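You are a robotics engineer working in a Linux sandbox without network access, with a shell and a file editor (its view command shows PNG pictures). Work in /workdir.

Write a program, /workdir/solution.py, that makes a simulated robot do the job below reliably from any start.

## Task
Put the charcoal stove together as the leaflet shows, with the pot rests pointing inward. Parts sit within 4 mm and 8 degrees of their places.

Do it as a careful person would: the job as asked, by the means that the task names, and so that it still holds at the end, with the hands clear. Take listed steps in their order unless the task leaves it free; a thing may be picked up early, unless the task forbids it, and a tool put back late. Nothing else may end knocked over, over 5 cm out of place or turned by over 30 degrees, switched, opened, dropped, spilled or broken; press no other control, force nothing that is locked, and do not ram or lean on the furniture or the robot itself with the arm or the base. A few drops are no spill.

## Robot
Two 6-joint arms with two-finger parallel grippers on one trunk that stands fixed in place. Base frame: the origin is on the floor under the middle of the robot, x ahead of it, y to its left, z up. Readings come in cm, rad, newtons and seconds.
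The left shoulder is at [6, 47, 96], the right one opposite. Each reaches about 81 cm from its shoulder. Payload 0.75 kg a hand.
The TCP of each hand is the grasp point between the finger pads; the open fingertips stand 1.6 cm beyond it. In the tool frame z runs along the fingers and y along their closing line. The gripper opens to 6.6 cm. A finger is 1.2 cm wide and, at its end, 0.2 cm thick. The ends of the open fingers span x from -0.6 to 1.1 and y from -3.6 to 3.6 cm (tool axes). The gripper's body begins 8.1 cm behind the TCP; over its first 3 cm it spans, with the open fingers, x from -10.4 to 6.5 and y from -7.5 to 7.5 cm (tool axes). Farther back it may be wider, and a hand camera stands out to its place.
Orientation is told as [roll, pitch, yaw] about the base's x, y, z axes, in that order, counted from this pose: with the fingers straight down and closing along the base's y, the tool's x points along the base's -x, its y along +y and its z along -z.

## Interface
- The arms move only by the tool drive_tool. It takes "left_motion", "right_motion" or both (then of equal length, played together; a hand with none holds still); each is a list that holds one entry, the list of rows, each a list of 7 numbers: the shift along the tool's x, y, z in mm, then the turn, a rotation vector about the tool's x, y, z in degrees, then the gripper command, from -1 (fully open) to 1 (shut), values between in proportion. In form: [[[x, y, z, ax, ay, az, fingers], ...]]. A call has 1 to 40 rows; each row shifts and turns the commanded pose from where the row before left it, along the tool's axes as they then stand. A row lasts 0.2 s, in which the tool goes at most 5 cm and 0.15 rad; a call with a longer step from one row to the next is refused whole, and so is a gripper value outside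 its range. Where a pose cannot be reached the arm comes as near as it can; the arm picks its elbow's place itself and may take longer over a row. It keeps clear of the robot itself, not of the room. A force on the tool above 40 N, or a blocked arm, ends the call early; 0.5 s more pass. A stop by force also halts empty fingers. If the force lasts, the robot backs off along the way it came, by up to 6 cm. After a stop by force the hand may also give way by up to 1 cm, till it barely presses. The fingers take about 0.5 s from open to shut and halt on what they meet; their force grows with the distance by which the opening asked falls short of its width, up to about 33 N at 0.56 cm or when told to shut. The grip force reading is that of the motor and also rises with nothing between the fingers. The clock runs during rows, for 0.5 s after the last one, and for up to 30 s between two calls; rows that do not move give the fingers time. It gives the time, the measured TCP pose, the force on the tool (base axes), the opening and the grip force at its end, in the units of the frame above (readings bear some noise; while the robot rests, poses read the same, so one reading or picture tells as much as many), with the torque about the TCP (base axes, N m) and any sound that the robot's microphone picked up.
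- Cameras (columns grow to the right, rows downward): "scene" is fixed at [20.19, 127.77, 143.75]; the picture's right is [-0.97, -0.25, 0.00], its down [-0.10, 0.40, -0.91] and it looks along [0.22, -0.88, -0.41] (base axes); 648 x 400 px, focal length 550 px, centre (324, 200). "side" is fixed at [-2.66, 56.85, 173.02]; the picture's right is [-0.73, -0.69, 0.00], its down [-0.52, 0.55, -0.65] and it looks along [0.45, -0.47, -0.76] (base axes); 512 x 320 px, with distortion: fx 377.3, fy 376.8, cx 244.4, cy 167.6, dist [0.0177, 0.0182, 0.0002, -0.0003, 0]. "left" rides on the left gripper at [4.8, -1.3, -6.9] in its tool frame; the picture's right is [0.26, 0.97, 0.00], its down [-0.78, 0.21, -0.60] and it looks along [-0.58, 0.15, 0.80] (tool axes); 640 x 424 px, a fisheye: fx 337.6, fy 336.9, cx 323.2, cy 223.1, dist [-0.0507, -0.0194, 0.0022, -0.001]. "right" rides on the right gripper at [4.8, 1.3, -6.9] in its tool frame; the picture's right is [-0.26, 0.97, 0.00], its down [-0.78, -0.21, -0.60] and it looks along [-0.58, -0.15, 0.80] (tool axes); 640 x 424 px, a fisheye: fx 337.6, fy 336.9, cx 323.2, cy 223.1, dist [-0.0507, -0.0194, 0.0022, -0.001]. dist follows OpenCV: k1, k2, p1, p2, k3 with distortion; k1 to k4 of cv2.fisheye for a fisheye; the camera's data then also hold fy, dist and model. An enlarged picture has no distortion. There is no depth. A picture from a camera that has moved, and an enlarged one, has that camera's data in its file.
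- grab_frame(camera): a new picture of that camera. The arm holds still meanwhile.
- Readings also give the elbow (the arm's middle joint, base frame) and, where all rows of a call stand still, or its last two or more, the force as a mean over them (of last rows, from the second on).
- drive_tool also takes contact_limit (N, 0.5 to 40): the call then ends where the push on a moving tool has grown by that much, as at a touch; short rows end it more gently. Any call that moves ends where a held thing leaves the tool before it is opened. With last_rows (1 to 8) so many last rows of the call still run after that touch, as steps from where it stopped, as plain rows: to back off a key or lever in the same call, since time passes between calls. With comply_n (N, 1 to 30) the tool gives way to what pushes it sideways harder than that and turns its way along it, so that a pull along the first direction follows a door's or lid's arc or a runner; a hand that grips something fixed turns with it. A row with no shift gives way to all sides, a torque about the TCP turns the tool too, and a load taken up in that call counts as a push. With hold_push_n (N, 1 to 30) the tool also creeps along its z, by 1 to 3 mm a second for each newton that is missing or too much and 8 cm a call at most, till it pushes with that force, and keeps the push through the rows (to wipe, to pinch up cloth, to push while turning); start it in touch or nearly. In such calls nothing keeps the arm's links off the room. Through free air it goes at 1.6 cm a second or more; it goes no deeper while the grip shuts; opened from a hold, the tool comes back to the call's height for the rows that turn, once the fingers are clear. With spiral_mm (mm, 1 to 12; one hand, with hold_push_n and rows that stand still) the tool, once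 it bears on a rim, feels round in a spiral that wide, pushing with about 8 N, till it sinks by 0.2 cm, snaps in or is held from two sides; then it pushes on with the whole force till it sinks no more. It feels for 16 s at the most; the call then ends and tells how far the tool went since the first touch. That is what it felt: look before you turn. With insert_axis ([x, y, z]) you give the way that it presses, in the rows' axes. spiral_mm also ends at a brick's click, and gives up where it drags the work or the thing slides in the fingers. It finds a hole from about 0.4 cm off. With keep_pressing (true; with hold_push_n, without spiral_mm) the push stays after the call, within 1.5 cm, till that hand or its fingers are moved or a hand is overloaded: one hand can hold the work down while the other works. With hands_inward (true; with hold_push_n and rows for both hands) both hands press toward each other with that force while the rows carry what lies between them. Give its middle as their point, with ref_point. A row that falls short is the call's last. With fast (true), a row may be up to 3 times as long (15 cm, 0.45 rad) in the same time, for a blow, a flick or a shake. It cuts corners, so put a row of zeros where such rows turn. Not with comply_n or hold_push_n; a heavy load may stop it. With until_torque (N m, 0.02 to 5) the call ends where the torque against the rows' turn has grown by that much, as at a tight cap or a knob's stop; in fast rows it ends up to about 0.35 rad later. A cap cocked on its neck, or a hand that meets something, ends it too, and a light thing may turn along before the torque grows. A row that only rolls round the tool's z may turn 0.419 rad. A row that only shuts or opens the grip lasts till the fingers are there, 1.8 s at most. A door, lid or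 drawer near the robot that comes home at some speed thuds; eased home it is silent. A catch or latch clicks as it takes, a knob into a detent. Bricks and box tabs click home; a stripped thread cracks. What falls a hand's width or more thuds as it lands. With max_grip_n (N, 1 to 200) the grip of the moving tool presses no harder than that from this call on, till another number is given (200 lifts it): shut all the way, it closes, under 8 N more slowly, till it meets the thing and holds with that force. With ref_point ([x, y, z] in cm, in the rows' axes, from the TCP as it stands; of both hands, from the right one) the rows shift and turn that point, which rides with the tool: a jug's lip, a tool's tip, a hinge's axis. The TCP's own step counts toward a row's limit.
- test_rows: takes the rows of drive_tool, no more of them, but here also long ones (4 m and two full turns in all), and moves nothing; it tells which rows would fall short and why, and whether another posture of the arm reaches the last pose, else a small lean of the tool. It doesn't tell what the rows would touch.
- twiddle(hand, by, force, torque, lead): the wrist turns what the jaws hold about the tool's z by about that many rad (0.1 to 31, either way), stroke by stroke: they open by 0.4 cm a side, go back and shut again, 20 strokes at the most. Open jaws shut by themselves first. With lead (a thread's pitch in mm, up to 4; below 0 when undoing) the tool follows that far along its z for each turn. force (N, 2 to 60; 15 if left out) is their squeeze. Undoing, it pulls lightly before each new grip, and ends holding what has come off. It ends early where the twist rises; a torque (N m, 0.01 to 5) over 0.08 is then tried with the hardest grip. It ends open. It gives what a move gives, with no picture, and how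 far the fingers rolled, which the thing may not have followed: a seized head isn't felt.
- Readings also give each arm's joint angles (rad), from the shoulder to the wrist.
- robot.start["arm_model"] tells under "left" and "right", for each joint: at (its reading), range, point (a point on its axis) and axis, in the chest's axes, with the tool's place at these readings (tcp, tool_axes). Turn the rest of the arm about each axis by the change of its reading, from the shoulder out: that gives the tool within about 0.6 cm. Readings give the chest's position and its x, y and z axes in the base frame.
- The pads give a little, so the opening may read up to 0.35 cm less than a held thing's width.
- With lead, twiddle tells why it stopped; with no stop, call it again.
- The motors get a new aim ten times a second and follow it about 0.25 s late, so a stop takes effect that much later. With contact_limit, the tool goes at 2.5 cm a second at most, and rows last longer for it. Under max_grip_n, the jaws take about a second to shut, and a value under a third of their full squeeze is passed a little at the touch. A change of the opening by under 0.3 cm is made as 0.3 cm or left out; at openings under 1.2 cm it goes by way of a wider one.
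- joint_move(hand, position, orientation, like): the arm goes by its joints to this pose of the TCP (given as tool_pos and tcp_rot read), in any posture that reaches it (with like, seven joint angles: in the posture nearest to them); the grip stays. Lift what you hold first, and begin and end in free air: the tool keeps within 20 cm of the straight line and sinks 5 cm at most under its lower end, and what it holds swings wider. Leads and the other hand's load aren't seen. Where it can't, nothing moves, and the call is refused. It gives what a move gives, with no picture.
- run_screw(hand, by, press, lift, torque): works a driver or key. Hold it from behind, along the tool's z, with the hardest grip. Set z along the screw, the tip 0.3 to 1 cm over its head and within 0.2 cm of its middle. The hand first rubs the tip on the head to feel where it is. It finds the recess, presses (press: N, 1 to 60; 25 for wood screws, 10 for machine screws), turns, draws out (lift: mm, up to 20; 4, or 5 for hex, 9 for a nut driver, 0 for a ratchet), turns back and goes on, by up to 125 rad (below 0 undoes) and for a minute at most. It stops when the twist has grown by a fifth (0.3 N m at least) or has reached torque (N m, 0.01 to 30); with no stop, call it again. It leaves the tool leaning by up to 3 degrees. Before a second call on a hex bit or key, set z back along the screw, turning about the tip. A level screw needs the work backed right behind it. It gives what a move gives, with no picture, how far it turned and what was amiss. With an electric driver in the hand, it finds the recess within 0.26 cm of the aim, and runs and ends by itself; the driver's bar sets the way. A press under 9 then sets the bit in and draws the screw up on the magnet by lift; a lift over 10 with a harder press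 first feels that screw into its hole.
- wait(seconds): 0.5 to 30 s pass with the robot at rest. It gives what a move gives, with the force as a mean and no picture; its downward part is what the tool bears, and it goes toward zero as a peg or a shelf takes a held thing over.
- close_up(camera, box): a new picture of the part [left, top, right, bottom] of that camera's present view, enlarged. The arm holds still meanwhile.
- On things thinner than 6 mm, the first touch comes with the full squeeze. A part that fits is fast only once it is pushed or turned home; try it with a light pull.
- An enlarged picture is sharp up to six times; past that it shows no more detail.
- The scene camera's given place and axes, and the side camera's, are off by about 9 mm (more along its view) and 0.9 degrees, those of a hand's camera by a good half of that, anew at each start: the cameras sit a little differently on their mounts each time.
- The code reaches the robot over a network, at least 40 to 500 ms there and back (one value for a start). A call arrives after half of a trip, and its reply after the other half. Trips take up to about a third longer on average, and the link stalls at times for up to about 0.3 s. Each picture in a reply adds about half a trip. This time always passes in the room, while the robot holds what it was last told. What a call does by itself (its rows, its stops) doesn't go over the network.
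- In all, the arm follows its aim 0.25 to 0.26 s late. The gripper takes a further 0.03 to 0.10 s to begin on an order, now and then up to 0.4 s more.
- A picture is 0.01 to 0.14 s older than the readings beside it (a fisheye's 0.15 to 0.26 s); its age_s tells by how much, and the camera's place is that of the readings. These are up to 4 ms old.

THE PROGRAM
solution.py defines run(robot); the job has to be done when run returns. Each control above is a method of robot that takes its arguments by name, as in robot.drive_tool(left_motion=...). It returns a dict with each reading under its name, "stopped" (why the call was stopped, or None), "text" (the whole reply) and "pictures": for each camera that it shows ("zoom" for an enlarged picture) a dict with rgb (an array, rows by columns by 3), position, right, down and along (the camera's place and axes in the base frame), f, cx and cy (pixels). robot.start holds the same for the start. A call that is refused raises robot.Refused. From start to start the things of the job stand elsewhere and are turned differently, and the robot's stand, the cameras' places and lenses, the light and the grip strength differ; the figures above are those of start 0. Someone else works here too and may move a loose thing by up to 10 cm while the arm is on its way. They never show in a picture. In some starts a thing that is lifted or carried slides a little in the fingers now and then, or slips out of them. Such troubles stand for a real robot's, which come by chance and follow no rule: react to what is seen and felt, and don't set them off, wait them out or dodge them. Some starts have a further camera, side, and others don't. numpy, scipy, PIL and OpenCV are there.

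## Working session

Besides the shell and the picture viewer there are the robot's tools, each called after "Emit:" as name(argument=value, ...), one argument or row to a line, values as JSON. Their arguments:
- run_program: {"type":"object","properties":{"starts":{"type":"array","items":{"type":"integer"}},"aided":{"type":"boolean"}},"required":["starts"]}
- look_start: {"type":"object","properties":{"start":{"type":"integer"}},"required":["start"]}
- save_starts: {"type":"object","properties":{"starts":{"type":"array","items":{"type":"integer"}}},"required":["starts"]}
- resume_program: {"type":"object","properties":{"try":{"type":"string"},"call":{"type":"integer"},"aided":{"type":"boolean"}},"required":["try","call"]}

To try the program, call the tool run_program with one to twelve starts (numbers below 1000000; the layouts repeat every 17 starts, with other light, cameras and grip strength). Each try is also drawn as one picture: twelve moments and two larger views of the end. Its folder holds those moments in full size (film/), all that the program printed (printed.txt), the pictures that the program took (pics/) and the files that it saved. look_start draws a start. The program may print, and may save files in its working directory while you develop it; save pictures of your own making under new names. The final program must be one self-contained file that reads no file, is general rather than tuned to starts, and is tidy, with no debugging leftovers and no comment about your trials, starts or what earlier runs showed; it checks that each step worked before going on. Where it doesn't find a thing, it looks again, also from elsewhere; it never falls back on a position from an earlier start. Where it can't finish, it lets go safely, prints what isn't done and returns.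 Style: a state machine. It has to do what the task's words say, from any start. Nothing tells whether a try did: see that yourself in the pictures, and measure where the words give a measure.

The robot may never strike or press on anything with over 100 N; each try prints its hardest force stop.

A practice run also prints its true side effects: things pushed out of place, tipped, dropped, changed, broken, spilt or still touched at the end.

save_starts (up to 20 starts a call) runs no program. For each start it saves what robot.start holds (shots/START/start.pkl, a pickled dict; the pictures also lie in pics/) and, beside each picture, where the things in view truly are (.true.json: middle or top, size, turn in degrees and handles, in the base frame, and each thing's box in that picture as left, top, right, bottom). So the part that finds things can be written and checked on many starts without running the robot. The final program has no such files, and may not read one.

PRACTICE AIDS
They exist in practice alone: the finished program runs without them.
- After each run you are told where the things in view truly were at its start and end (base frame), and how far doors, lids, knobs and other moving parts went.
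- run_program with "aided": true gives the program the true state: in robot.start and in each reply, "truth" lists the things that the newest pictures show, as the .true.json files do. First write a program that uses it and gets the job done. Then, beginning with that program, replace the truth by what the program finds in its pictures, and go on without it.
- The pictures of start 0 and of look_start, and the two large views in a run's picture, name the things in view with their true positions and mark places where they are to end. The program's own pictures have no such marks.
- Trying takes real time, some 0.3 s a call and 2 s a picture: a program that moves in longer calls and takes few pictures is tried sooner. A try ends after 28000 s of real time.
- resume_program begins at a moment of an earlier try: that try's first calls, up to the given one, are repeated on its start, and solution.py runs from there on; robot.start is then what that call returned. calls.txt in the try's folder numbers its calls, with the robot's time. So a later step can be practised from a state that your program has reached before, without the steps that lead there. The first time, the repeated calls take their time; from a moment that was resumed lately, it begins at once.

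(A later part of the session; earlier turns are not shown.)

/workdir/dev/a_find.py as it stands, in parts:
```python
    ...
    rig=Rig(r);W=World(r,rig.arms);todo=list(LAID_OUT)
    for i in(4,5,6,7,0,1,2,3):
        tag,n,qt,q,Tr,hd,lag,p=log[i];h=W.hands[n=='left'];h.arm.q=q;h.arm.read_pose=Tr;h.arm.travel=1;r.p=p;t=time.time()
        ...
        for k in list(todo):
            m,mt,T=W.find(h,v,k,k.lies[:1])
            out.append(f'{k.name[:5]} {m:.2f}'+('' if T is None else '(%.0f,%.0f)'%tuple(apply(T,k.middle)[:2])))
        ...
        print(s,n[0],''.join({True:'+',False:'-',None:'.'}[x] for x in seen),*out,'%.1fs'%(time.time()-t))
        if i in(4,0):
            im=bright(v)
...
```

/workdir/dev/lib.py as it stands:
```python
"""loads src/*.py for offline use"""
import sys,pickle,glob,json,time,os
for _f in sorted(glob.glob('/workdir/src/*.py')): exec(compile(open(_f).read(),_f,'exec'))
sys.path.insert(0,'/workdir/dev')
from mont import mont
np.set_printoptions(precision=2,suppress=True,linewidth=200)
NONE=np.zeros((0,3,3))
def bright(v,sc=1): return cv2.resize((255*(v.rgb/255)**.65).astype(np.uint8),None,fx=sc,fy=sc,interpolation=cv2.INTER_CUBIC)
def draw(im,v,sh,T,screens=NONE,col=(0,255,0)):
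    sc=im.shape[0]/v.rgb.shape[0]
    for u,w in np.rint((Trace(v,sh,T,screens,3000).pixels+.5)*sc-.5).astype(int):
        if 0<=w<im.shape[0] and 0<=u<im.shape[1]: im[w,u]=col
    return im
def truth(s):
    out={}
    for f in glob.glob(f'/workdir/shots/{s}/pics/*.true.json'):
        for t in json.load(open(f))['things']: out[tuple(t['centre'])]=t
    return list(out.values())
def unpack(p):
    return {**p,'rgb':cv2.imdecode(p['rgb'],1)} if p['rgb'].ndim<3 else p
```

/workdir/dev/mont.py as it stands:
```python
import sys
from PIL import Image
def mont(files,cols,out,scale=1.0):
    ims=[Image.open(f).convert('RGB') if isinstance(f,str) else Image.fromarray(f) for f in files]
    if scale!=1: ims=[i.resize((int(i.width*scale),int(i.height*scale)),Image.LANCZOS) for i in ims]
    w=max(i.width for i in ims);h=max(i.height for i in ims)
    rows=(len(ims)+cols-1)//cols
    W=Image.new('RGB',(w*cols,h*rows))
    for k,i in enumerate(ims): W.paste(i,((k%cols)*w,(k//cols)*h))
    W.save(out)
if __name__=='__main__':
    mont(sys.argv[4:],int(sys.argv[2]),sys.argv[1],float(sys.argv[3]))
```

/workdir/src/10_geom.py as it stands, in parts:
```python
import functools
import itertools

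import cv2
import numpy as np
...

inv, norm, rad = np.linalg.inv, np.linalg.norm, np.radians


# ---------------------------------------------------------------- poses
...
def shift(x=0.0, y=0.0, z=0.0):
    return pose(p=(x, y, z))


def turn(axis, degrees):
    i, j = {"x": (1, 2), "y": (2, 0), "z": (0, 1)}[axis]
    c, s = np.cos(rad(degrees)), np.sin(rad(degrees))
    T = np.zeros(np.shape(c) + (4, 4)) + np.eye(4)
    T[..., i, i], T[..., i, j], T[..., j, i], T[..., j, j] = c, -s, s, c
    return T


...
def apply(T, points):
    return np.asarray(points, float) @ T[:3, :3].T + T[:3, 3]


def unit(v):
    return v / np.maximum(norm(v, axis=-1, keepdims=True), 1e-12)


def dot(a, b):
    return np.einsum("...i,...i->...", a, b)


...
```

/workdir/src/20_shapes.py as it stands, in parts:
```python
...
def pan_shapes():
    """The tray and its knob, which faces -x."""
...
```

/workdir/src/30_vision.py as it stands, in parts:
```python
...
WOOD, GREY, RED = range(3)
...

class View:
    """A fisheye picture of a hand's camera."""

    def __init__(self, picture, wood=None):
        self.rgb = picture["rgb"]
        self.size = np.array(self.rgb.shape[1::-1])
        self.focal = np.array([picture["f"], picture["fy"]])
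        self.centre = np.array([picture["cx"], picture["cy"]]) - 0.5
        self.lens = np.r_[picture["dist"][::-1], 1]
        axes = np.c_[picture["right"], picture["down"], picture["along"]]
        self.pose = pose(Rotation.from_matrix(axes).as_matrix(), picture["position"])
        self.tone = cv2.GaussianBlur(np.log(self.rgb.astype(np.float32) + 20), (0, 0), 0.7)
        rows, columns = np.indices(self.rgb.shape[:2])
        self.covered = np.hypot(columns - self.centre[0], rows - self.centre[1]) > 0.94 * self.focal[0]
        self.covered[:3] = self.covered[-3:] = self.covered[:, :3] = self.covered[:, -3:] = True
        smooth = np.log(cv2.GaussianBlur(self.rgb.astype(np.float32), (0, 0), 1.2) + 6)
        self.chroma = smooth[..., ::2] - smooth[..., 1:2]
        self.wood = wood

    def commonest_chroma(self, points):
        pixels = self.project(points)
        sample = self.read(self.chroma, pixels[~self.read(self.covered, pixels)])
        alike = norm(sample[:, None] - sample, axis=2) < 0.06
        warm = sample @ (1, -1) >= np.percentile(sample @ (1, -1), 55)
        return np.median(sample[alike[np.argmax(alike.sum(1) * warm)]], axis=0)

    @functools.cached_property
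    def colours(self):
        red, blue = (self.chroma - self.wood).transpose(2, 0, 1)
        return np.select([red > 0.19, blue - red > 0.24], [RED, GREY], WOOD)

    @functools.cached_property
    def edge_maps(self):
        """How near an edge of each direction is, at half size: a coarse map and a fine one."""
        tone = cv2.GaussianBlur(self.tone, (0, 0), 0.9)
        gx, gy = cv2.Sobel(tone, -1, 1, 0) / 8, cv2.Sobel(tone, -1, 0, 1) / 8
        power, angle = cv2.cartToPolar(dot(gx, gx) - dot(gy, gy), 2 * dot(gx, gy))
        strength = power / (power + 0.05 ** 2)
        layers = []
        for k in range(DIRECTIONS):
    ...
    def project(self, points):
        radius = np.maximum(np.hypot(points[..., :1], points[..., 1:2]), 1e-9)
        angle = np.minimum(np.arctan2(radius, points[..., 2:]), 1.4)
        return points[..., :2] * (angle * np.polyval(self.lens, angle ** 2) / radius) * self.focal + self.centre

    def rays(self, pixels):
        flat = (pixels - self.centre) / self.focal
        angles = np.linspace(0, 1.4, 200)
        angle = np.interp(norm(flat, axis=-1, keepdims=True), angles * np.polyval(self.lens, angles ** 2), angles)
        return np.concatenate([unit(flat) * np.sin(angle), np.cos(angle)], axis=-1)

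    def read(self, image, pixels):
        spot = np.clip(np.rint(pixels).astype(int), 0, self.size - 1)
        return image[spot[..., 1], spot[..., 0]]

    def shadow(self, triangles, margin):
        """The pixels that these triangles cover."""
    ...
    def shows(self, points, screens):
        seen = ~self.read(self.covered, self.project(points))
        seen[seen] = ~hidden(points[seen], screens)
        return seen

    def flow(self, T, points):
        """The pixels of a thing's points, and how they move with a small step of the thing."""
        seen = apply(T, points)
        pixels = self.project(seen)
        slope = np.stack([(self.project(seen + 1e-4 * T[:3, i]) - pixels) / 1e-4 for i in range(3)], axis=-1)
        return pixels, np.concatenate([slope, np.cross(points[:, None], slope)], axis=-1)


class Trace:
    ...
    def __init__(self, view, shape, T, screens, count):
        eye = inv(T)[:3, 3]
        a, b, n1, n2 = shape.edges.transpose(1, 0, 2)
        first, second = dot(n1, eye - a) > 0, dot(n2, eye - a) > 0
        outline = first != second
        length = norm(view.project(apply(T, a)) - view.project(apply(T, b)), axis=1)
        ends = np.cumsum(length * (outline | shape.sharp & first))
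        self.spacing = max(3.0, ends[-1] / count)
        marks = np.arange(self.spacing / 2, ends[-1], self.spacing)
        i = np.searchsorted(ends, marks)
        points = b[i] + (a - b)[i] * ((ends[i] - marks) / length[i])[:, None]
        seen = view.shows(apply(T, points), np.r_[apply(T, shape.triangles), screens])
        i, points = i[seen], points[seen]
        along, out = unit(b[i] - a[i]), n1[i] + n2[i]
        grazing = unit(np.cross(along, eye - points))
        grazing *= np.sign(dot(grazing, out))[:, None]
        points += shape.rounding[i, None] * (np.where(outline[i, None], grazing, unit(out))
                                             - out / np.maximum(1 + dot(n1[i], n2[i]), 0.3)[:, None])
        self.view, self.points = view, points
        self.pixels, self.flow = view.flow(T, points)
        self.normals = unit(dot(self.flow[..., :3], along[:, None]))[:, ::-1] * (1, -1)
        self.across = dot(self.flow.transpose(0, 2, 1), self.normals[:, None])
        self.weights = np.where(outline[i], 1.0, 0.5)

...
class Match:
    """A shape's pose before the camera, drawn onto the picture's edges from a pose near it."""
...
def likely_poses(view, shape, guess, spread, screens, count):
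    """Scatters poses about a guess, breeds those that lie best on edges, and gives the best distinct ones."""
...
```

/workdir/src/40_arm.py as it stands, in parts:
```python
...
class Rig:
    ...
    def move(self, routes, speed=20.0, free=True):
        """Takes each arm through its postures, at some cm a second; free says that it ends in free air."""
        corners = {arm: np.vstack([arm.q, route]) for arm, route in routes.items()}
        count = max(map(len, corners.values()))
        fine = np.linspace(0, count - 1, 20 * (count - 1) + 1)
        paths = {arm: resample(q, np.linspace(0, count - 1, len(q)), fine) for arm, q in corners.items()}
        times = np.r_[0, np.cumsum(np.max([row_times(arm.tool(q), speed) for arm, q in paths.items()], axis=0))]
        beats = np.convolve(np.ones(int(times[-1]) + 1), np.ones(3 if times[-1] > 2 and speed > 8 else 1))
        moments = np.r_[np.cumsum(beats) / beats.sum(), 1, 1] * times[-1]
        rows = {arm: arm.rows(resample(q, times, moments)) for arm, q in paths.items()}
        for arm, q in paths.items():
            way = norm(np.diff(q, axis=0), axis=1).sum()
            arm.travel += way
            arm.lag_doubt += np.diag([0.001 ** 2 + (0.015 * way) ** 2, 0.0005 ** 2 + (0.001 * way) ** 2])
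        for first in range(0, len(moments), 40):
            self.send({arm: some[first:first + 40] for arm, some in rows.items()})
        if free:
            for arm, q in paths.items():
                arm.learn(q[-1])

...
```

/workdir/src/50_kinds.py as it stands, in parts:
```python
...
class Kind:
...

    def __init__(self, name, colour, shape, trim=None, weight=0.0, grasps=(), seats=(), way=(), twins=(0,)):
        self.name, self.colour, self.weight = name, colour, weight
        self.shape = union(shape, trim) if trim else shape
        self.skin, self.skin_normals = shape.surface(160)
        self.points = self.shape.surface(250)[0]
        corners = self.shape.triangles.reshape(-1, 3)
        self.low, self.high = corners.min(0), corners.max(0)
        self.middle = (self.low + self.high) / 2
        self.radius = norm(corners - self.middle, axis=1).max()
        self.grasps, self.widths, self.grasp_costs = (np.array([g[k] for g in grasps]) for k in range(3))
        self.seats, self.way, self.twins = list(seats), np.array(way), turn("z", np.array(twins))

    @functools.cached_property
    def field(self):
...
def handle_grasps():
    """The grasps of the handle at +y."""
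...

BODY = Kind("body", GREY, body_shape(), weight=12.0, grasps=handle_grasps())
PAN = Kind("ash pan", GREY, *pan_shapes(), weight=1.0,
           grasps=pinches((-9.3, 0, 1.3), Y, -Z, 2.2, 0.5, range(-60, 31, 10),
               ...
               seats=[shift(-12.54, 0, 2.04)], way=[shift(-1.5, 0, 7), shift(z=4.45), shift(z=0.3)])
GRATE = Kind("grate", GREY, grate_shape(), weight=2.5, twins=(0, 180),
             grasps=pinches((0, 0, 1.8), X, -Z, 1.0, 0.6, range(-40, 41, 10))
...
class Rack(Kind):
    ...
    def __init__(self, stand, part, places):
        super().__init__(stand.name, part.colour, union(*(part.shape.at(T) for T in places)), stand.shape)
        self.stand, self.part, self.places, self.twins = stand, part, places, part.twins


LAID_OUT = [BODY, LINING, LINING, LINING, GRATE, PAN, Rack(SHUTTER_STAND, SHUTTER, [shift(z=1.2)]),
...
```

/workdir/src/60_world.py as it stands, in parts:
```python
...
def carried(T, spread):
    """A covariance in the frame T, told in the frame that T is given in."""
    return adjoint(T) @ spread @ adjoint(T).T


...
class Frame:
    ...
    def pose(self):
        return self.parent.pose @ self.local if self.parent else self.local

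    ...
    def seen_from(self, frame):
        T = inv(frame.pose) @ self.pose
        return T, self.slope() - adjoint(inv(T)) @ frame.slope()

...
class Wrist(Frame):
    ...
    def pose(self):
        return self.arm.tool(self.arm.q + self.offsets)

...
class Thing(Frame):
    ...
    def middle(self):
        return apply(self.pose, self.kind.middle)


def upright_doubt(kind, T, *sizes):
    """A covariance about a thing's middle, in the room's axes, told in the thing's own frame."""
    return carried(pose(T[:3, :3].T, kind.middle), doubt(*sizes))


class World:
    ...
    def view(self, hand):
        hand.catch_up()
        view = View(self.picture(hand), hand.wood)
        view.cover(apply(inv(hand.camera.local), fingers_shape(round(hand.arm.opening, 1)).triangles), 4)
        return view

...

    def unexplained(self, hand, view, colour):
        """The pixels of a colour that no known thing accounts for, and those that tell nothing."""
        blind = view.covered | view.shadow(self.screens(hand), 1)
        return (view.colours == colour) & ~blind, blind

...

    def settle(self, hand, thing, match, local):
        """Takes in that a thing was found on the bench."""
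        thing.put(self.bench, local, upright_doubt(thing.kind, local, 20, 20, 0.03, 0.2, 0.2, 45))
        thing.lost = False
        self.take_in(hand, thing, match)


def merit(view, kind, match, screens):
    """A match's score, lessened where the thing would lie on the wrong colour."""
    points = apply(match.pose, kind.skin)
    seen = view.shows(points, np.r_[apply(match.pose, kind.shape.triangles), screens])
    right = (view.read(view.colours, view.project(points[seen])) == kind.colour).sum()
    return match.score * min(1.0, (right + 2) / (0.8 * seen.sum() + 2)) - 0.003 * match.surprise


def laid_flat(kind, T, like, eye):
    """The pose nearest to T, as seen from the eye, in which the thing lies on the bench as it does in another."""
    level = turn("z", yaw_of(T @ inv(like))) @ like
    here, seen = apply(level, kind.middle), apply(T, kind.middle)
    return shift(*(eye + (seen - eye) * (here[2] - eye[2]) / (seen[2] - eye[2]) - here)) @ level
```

View /workdir/start0/pics/000_scene.png

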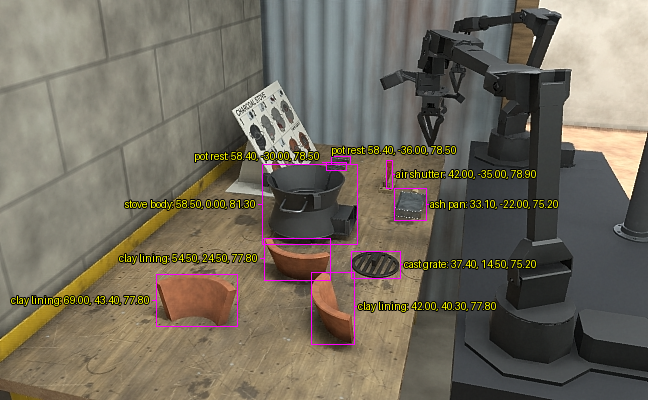

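View /workdir/start0/pics/000_left.png

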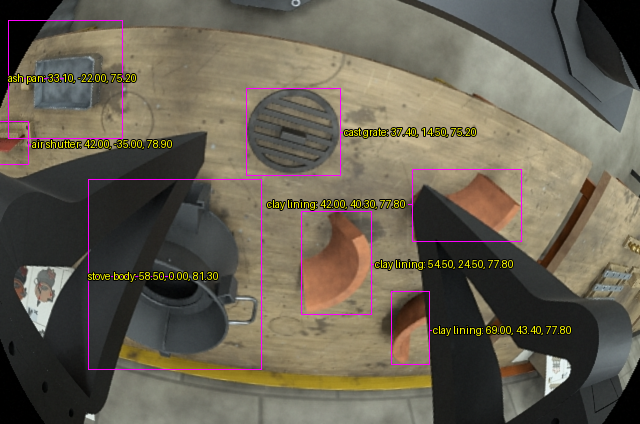

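View /workdir/start0/pics/000_right.png

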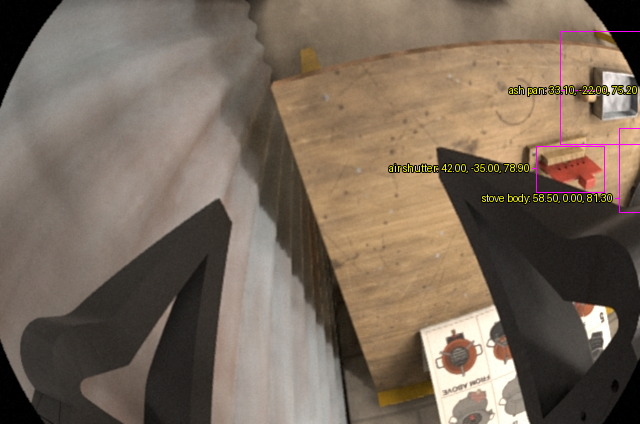

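```bash
cd /workdir/dev; cat > v1.py <<'E'
from lib import *
ims=[]
for s in (1,8,10):
    log,TR=pickle.load(open(f'/workdir/runs/010_start{s}/data.pkl','rb'))
    for i in (0,6,7): ims.append(unpack(log[i][-1])['rgb'])
mont(ims,3,'/workdir/pics/a.png',.9)
E
timeout 100 python3 v1.py
```

```text
(no output)
```

View /workdir/pics/a.png

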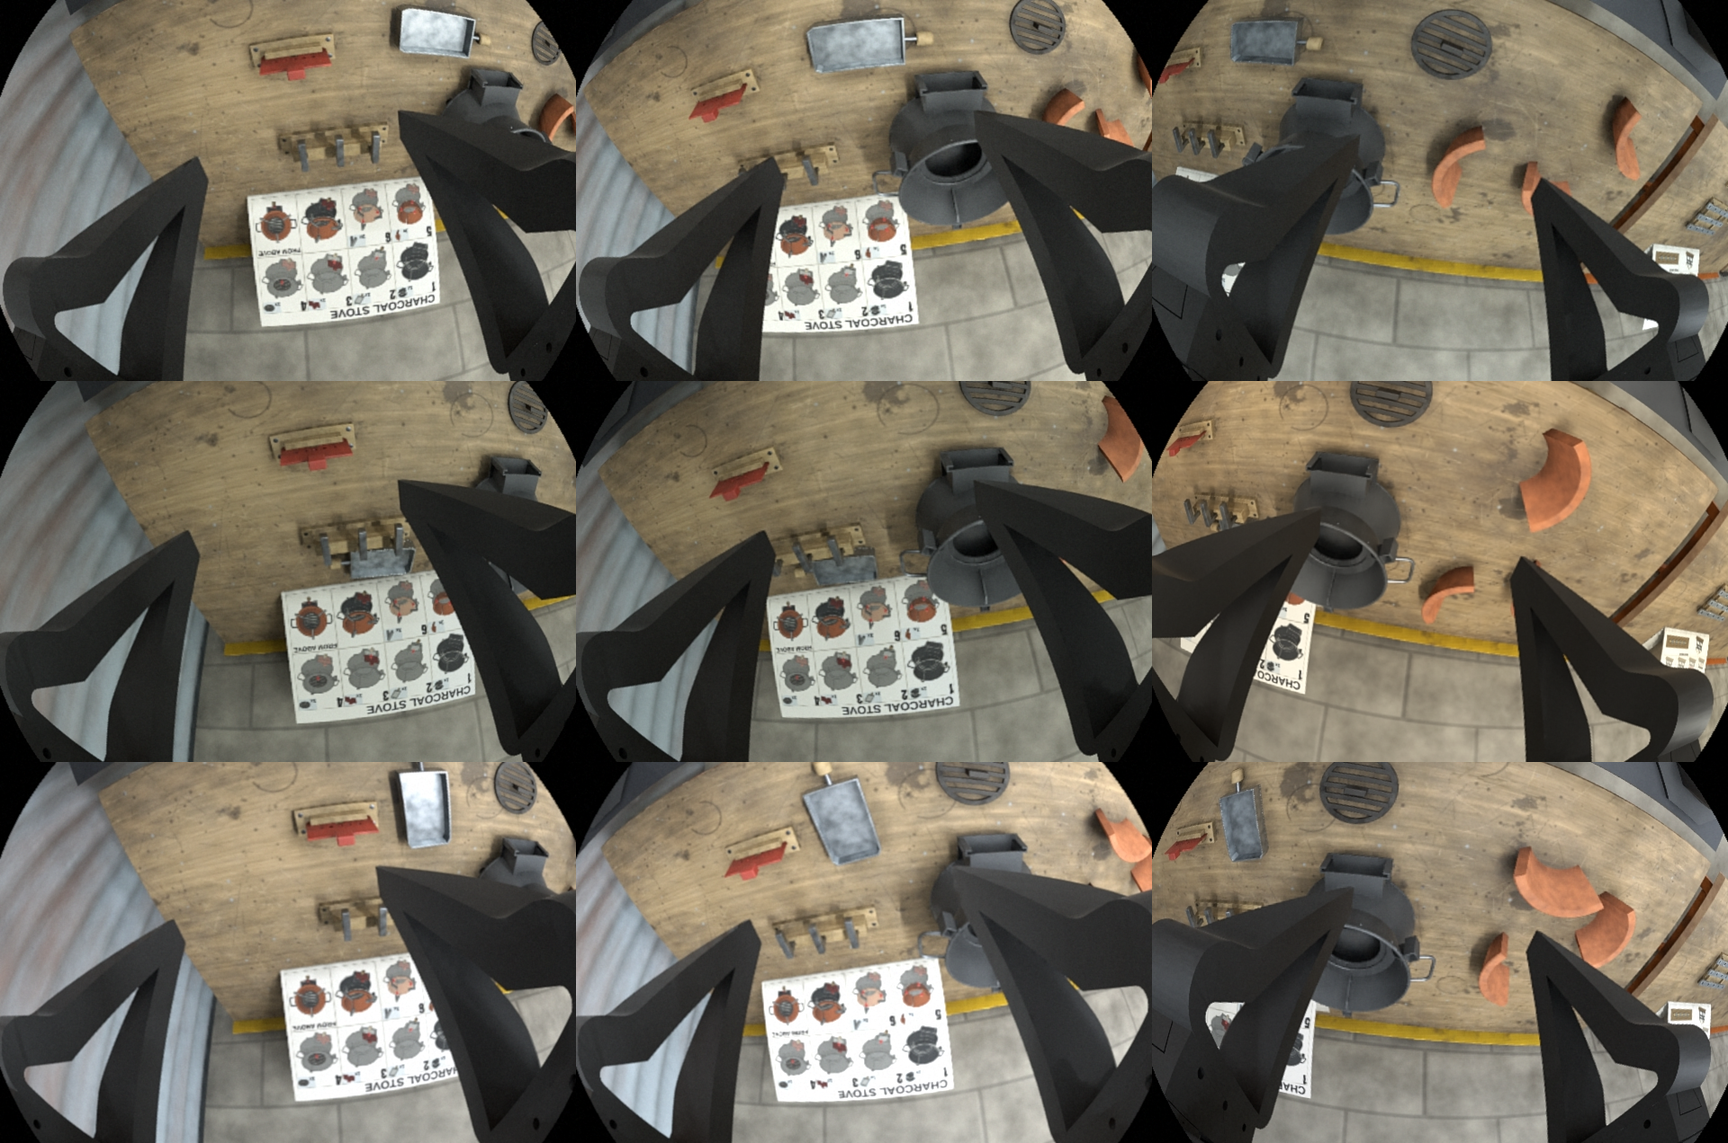

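```bash
cd /workdir; python3 - <<'E'
import re
p='src/60_world.py';s=open(p).read()
a=s.index('    def unexplained(');b=s.index('    def settle(')
s=s[:a]+'''    def unexplained(self, hand, view, kind):
        """The pixels of a thing's colour that nothing known accounts for, and those that tell nothing.

        Patches much too wide for the thing count as the room behind the bench.
        """
        eye = inv(self.bench.pose) @ hand.camera.pose
        falls = -view.rays(np.indices(view.size).T) @ eye[2, :3]
        girth = np.median(kind.high - kind.low) * view.focal[0] * np.maximum(falls, 0.05) / eye[2, 3]
        known = view.shadow(self.screens(hand), 1)
        bare = ndimage.binary_opening((view.colours == WOOD) | known, iterations=2) & ~view.covered
        blind = view.covered | known | (clearance(clearance(bare) > girth) < girth)
        return (view.colours == kind.colour) & ~blind, blind

    def guesses(self, hand, view, kind, lies, spots):
        """Poses on the bench at which the thing would lie on its colour, with little of that colour around it."""
        mask, blind = self.unexplained(hand, view, kind)
        near = clearance(mask)
        inside, around = np.where(blind, 0.45, np.exp(-(near / 5) ** 2)), np.where(blind, 0.3, mask)
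        bench = inv(hand.camera.pose) @ self.bench.pose
        middles = apply(bench, spots + kind.middle * Z)
        pixels, size = view.project(middles), view.focal[0] * kind.radius / norm(middles, axis=1)
        spots = spots[(view.read(near, pixels) < 0.4 * size) & ~view.read(view.covered, pixels)]
        origins, found = apply(bench, spots)[:, None], []
        for lie, yaw in itertools.product(lies, range(0, 360 // len(kind.twins), 15)):
            T = pose(bench[:3, :3]) @ turn("z", yaw) @ lie
            points, normals = origins + apply(T, kind.skin[::3]), kind.skin_normals[::3] @ T[:3, :3].T
            centres = points.mean(1, keepdims=True)
            outward = np.cross(unit(centres), np.cross(points - centres + normals, unit(centres)))
            weights = dot(outward, outward)
            fit = (view.read(inside, view.project(points)).mean(1) - 0.8 / weights.sum(1)
                   * dot(weights, view.read(around, view.project(points + 2 * unit(outward)))))
            for _ in range(min(3, len(fit))):
                best = spots[fit.argmax()]
                found.append((fit.max(), shift(*best) @ turn("z", yaw) @ lie))
                fit[norm(spots - best, axis=1) < kind.radius] = -1
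        found.sort(key=lambda guess: -guess[0])
        return [T for fit, T in found[:12 + 2 * len(lies)] if fit > max(0.35, found[0][0] - 0.25)]

    def find(self, hand, view, kind, lies, spots):
        """Looks for one more thing of this kind at spots on the bench; gives the merit, the match and its pose there."""
        bench, slope = self.bench.seen_from(hand.camera)
        screens, eye = self.screens(hand), inv(bench)[:3, 3]

        def tried(local):
            guess = bench @ local
            spread = (upright_doubt(kind, local, 10, 10, 0.05, 0.3, 0.3, 8)
                      + carried(inv(local), slope @ self.belief.covariance @ slope.T))
            sideways = view.flow(guess, kind.middle[None])[1][0] * norm(apply(guess, kind.middle)) / view.focal[0]
            spread = inv(inv(spread) + sideways.T @ sideways / 1.3 ** 2)
            for start in likely_poses(view, kind.shape, guess, spread, screens, 1):
                match = Match(view, kind.shape, start, guess, 2 * spread, screens)
                if match.length > 150:
                    shown = view.shows(apply(match.pose, kind.skin), screens).mean()
                    yield (merit(view, kind, match, screens) * min(1, 0.4 + shown), match,
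                           laid_flat(kind, inv(bench) @ match.pose, local, eye))

        found = [one for local in self.guesses(hand, view, kind, lies, spots) for one in tried(local)]
        if found:
            best = max(found, key=first)[2]
            found += [one for other in kind.lookalikes for one in tried(best @ other)]
        return max(found, key=first, default=(0.0, None, None))

'''+s[b:]
open(p,'w').write(s)
p='src/30_vision.py';s=open(p).read()
s=s.replace('''class View:''','''def clearance(mask):
    """How far each pixel is from the mask."""
    return cv2.distanceTransform((~mask).astype(np.uint8), cv2.DIST_L2, 5).clip(0, 1000)


class View:''',1)
open(p,'w').write(s)
p='src/10_geom.py';s=open(p).read()
s=s.replace('import itertools\n','import itertools\nimport operator\n').replace('np.linalg.norm, np.radians\n','np.linalg.norm, np.radians\nfirst = operator.itemgetter(0)\n')
open(p,'w').write(s)
p='src/50_kinds.py';s=open(p).read()
s=s.replace('seats=(), way=(), twins=(0,)):','seats=(), way=(), twins=(0,),\n                 lookalikes=()):')
s=s.replace('''turn("z", np.array(twins))\n''','''turn("z", np.array(twins))\n        self.lookalikes = lookalikes\n''')
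s=s.replace('weight=12.0, grasps=handle_grasps())','weight=12.0, grasps=handle_grasps(), lookalikes=turn("z", [120, 240]))')
s=s.replace('*pan_shapes(), weight=1.0,','*pan_shapes(), weight=1.0, lookalikes=turn("z", [180]),')
s=s.replace('''stand, part, places, part.twins\n''','''stand, part, places, part.twins\n        self.lookalikes = [shift(2 * part.middle[0]) @ turn("z", 180)]\n''')
open(p,'w').write(s)
for p in ('src/30_vision.py','src/40_arm.py'):
    s=open(p).read()
    s=s.replace('first, second = dot(n1, eye - a) > 0, dot(n2, eye - a) > 0\n        outline = first != second','facing = dot(n1, eye - a) > 0\n        outline = facing != (dot(n2, eye - a) > 0)').replace('shape.sharp & first','shape.sharp & facing')
    s=s.replace('for first in range(0, len(moments), 40)','for start in range(0, len(moments), 40)').replace('some[first:first + 40]','some[start:start + 40]')
    open(p,'w').write(s)
E
sed -i 's/k.lies\[:1\])/k.lies[:1],W.SEARCHED)/; s/for i in(4,5,6,7,0,1,2,3)/for i in(6,7,0,1,8,9)/; s/if i in(4,0)/if i in(7,0)/' dev/a_find.py; cd dev; timeout 500 python3 a_find.py 1 5 8 10 15
```

```text
1 r  body 0.73(49,-5) linin 0.29(53,21) linin 0.29(53,21) linin 0.29(53,21) grate 0.46(80,-41) ash p 0.73(37,-13) shutt 0.78(36,-38) pot r 0.39(73,-22) 4.3s
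1 l ++. linin 0.71(51,23) linin 0.71(36,50) linin 0.19(51,70) grate 0.48(33,17) pot r 0.42(56,-30) 2.5s
1 r ++++. linin 0.14(81,-12) grate 0.40(78,-35) pot r 0.44(74,-44) 1.5s
1 l ++.++ linin 0.75(55,43) grate 0.48(32,17) pot r 0.26(27,19) 1.4s
1 r .++... grate 0.42(77,-20) pot r 0.44(75,-43) 1.1s
1 l ++..++ grate 0.44(32,17) pot r 0.30(33,21) 1.0s
  bench 73.92 [('body', [53.9, 0.9], 1), ('ash p', [35.0, -10.4], -92), ('shutt', [37.9, -34.7], 1), ('linin', [51.3, 23.3], -95), ('linin', [35.8, 50.9], -49), ('linin', [54.7, 43.4], -17)]
5 r  body 0.76(51,-4) linin 0.92(44,22) linin 0.87(54,38) linin 0.18(41,-42) grate 0.31(43,-26) ash p 0.70(41,-24) shutt 0.77(38,-40) pot r 0.39(71,-26) 4.3s
5 l +++++ linin 0.83(37,38) grate 0.25(32,-4) pot r 0.19(26,-4) 1.7s
5 r ++.++. grate 0.42(74,-26) pot r 0.39(70,-53) 1.1s
5 l ++++.+ grate 0.15(32,-4) pot r 0.25(83,68) 0.9s
5 r +..++. grate 0.44(76,-53) pot r 0.39(71,-54) 1.2s
5 l .++-.+ grate 0.16(32,-4) pot r 0.29(87,69) 0.7s
  bench 74.16 [('body', [53.7, -5.3], 0), ('linin', [45.2, 21.2], 85), ('linin', [55.3, 36.0], 169), ('ash p', [40.0, -25.3], -1), ('shutt', [37.1, -40.4], -180), ('linin', [38.0, 37.5], 42)]
8 r  body 0.62(51,0) linin 0.17(38,-34) linin 0.17(38,-34) linin 0.17(38,-34) grate 0.44(77,-37) ash p 0.60(63,-29) shutt 0.74(36,-35) pot r 0.43(62,-23) 4.1s
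8 l ++ linin 0.85(37,31) linin 0.76(68,21) linin 0.16(34,67) grate 0.45(30,5) ash p 0.27(47,1) pot r 0.44(54,-31) 2.8s
8 r ++.. linin 0.12(82,-30) grate 0.44(65,-27) ash p 0.63(63,-29) pot r 0.47(66,-23) 1.9s
8 l +.+++ linin 0.71(64,37) grate 0.39(47,-6) pot r 0.33(44,1) 1.4s
8 r .+..+. grate 0.40(76,-12) pot r 0.46(74,-42) 1.1s
8 l ..++.+ grate 0.34(30,5) pot r 0.14(24,10) 1.0s
  bench 74.31 [('body', [54.4, -0.7], 177), ('shutt', [36.7, -35.7], 180), ('linin', [36.0, 30.8], 87), ('linin', [67.3, 20.6], -112), ('ash p', [63.2, -28.2], 88), ('linin', [63.7, 37.5], -67)]
10 r  body 0.32(73,-41) linin 0.58(40,33) linin 0.58(40,33) linin 0.58(40,33) grate 0.36(69,-35) ash p 0.72(31,-16) shutt 0.79(37,-31) pot r 0.35(74,-16) 4.2s
10 l ++ body 0.63(55,5) linin 0.84(44,50) linin 0.83(38,35) linin 0.76(60,33) grate 0.49(30,3) pot r 0.32(26,6) 3.2s
10 r +++... grate 0.39(81,-27) pot r 0.38(80,-44) 1.1s
10 l +.++++ grate 0.34(30,4) pot r 0.26(40,6) 1.0s
10 r ++.... grate 0.30(30,4) pot r 0.41(74,-39) 1.1s
10 l +..+++ grate 0.34(30,4) pot r 0.15(30,9) 1.0s
  bench 73.6 [('ash p', [34.0, -16.4], 5), ('shutt', [37.0, -30.0], -180), ('body', [54.3, 5.3], -176), ('linin', [44.7, 51.1], 88), ('linin', [38.3, 35.4], -4), ('linin', [59.9, 32.6], -67)]
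15 r  body 0.41(86,-3) linin 0.82(56,42) linin 0.78(39,24) linin 0.66(58,23) grate 0.32(43,-31) ash p 0.64(41,-30) shutt 0.48(48,-38) pot r 0.35(79,-36) 3.6s
15 l -+++ body 0.66(63,-5) grate 0.29(40,-8) shutt 0.83(47,-40) pot r 0.17(38,-4) 2.2s
15 r .+++++ grate 0.31(40,-8) pot r 0.34(80,-53) 1.1s
15 l +++... grate 0.09(40,-8) pot r 0.06(36,-4) 0.8s
15 r .+.+.+ grate 0.35(85,-37) pot r 0.36(80,-53) 1.1s
15 l +++-.. grate 0.00 pot r 0.10(26,-20) 0.3s
  bench 73.91 [('linin', [58.6, 35.7], -143), ('linin', [42.1, 20.7], 19), ('linin', [62.9, 17.9], -68), ('ash p', [39.6, -32.7], -82), ('body', [63.2, -5.1], 0), ('shutt', [46.7, -40.3], -180)]
```

View /workdir/pics/a.png

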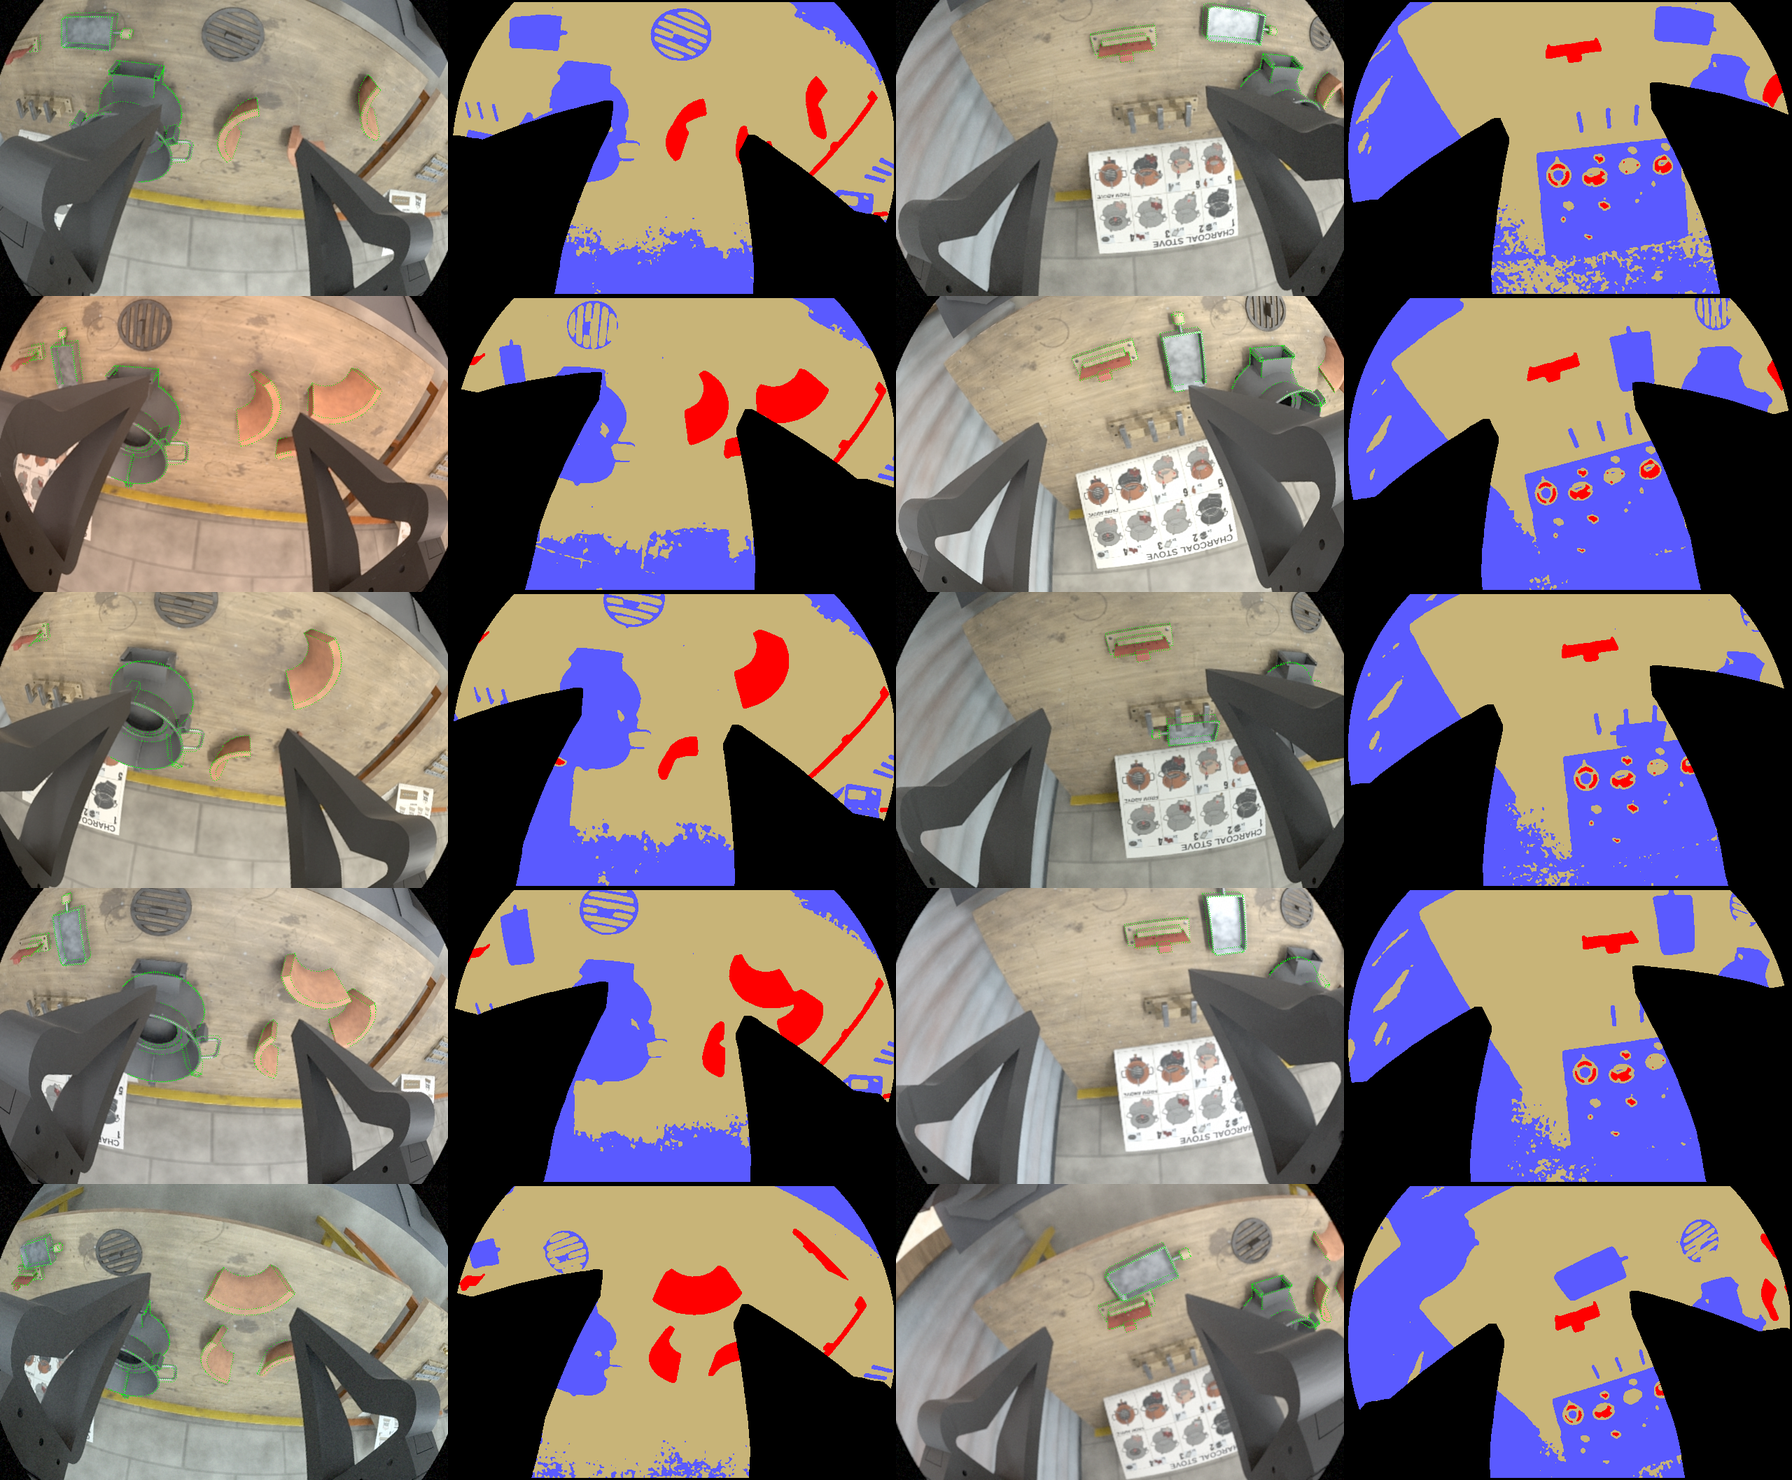

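```bash
cd /workdir; python3 - <<'E'
p='src/60_world.py';s=open(p).read()
s=s.replace('''        bare = ndimage.binary_opening((view.colours == WOOD) | known, iterations=2) & ~view.covered
''','''        patches = ndimage.label(ndimage.binary_opening((view.colours == WOOD) | known, iterations=2) & ~view.covered)[0]
        bare = (np.bincount(patches.ravel())[patches] > 1500) & (patches > 0)
''')
s=s.replace('np.exp(-(near / 5) ** 2))','np.exp(-near / 6))')
s=s.replace('''right = (view.read(view.colours, view.project(points[seen])) == kind.colour).sum()''','''right = (view.read(view.colour_gaps[kind.colour], view.project(points[seen])) < 2.5).sum()''')
open(p,'w').write(s)
p='src/30_vision.py';s=open(p).read()
s=s.replace('''    @functools.cached_property
    def edge_maps''','''    @functools.cached_property
    def colour_gaps(self):
        return [clearance(self.colours == colour) for colour in (WOOD, GREY, RED)]

    @functools.cached_property
    def edge_maps''')
s=s.replace('smooth = np.log(cv2.GaussianBlur(self.rgb.astype(np.float32), (0, 0), 1.2) + 6)','smooth = cv2.GaussianBlur(np.log(self.rgb.astype(np.float32) + 6), (0, 0), 1.2)')
open(p,'w').write(s)
p='src/50_kinds.py';s=open(p).read()
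s=s.replace('lookalikes=turn("z", [120, 240])','lookalikes=turn("z", range(60, 360, 60))')
s=s.replace('weight=2.5, twins=(0, 180),','weight=2.5, twins=(0, 180), lookalikes=turn("z", range(15, 180, 15)),')
open(p,'w').write(s)
E
cd dev; sed -i 's/for i in(6,7,0,1,8,9)/for i in(6,7,0,1)/' a_find.py; timeout 500 python3 a_find.py 1 5 8 10 15
```

```text
1 r  body 0.73(49,-5) linin 0.41(54,20) linin 0.41(54,20) linin 0.41(54,20) grate 0.76(37,14) ash p 0.73(37,-13) shutt 0.78(36,-38) pot r 0.37(75,-19) 4.5s
1 l +++. linin 0.72(36,50) linin 0.72(52,23) linin 0.25(45,68) pot r 0.63(56,-30) 2.2s
1 r +.++.++ linin 0.00 0.2s
1 l +++.+++ linin 0.75(55,44) 0.7s
  bench 73.78 [('body', [54.0, 1.0], 1), ('grate', [32.4, 17.3], 171), ('ash p', [35.1, -10.4], -92), ('shutt', [38.1, -34.6], 1), ('linin', [35.9, 51.1], -49), ('linin', [51.4, 23.4], -95), ('pot r', [55.5, -29.2], 1), ('linin', [54.8, 43.5], -17)]
5 r  body 0.76(51,-4) linin 0.92(44,22) linin 0.86(54,38) linin 0.29(41,-42) grate 0.84(32,-4) ash p 0.70(40,-24) shutt 0.77(38,-40) pot r 0.69(55,-34) 4.3s
5 l ++++++. linin 0.83(36,38) 1.0s
5 r ++.++++. 0.2s
5 l +++-+..+ 0.2s
  bench 74.19 [('body', [53.6, -5.4], 0), ('linin', [45.2, 21.2], 85), ('linin', [55.4, 35.9], 169), ('grate', [32.0, -4.2], -93), ('ash p', [39.8, -25.3], -1), ('shutt', [36.9, -40.4], 0), ('pot r', [54.3, -35.5], 0), ('linin', [38.0, 37.5], 42)]
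8 r  body 0.75(50,0) linin 0.26(38,-34) linin 0.26(38,-34) linin 0.26(38,-34) grate 0.71(31,4) ash p 0.66(63,-30) shutt 0.76(36,-36) pot r 0.69(54,-32) 4.1s
8 l ++.++ linin 0.85(37,31) linin 0.77(68,21) linin 0.27(34,66) 1.8s
8 r +++++.. linin 0.00 0.2s
8 l ++..+++ linin 0.70(64,38) 0.6s
  bench 73.74 [('body', [53.8, -0.6], -1), ('grate', [30.4, 4.7], 174), ('ash p', [63.4, -28.5], 87), ('shutt', [36.7, -35.6], 179), ('pot r', [54.2, -30.8], -1), ('linin', [36.2, 30.6], 88), ('linin', [67.6, 20.8], -111), ('linin', [63.7, 37.6], -66)]
10 r  body 0.17(33,-9) linin 0.78(40,35) linin 0.24(37,-34) linin 0.24(37,-34) grate 0.78(31,2) ash p 0.73(34,-18) shutt 0.79(37,-33) pot r 0.62(55,-29) 4.1s
10 l +++++ body 0.77(53,5) linin 0.86(44,51) linin 0.75(60,32) 2.1s
10 r .+++++.. 0.2s
10 l +++.++++ 0.2s
  bench 73.49 [('linin', [38.3, 35.4], -4), ('grate', [30.1, 3.6], 173), ('ash p', [34.0, -16.5], 6), ('shutt', [37.1, -30.0], -179), ('pot r', [54.5, -24.9], 1), ('body', [53.3, 5.3], 0), ('linin', [44.8, 51.2], 88), ('linin', [59.9, 32.7], -67)]
15 r  body 0.43(87,-1) linin 0.82(56,42) linin 0.78(39,24) linin 0.66(58,23) grate 0.75(39,-5) ash p 0.67(41,-30) shutt 0.48(49,-37) pot r 0.55(66,-30) 4.2s
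15 l -++++ body 0.67(64,-5) shutt 0.84(48,-40) pot r 0.00 1.7s
15 r .++++++ pot r 0.68(64,-35) 0.8s
15 l +++-.... 0.2s
  bench 73.92 [('linin', [58.6, 35.6], -144), ('linin', [42.1, 20.6], 19), ('linin', [62.8, 17.8], -68), ('grate', [40.2, -8.2], 21), ('ash p', [39.4, -32.7], -83), ('body', [63.9, -5.5], 120), ('shutt', [46.6, -40.3], -180), ('pot r', [64.2, -35.3], 0)]
```

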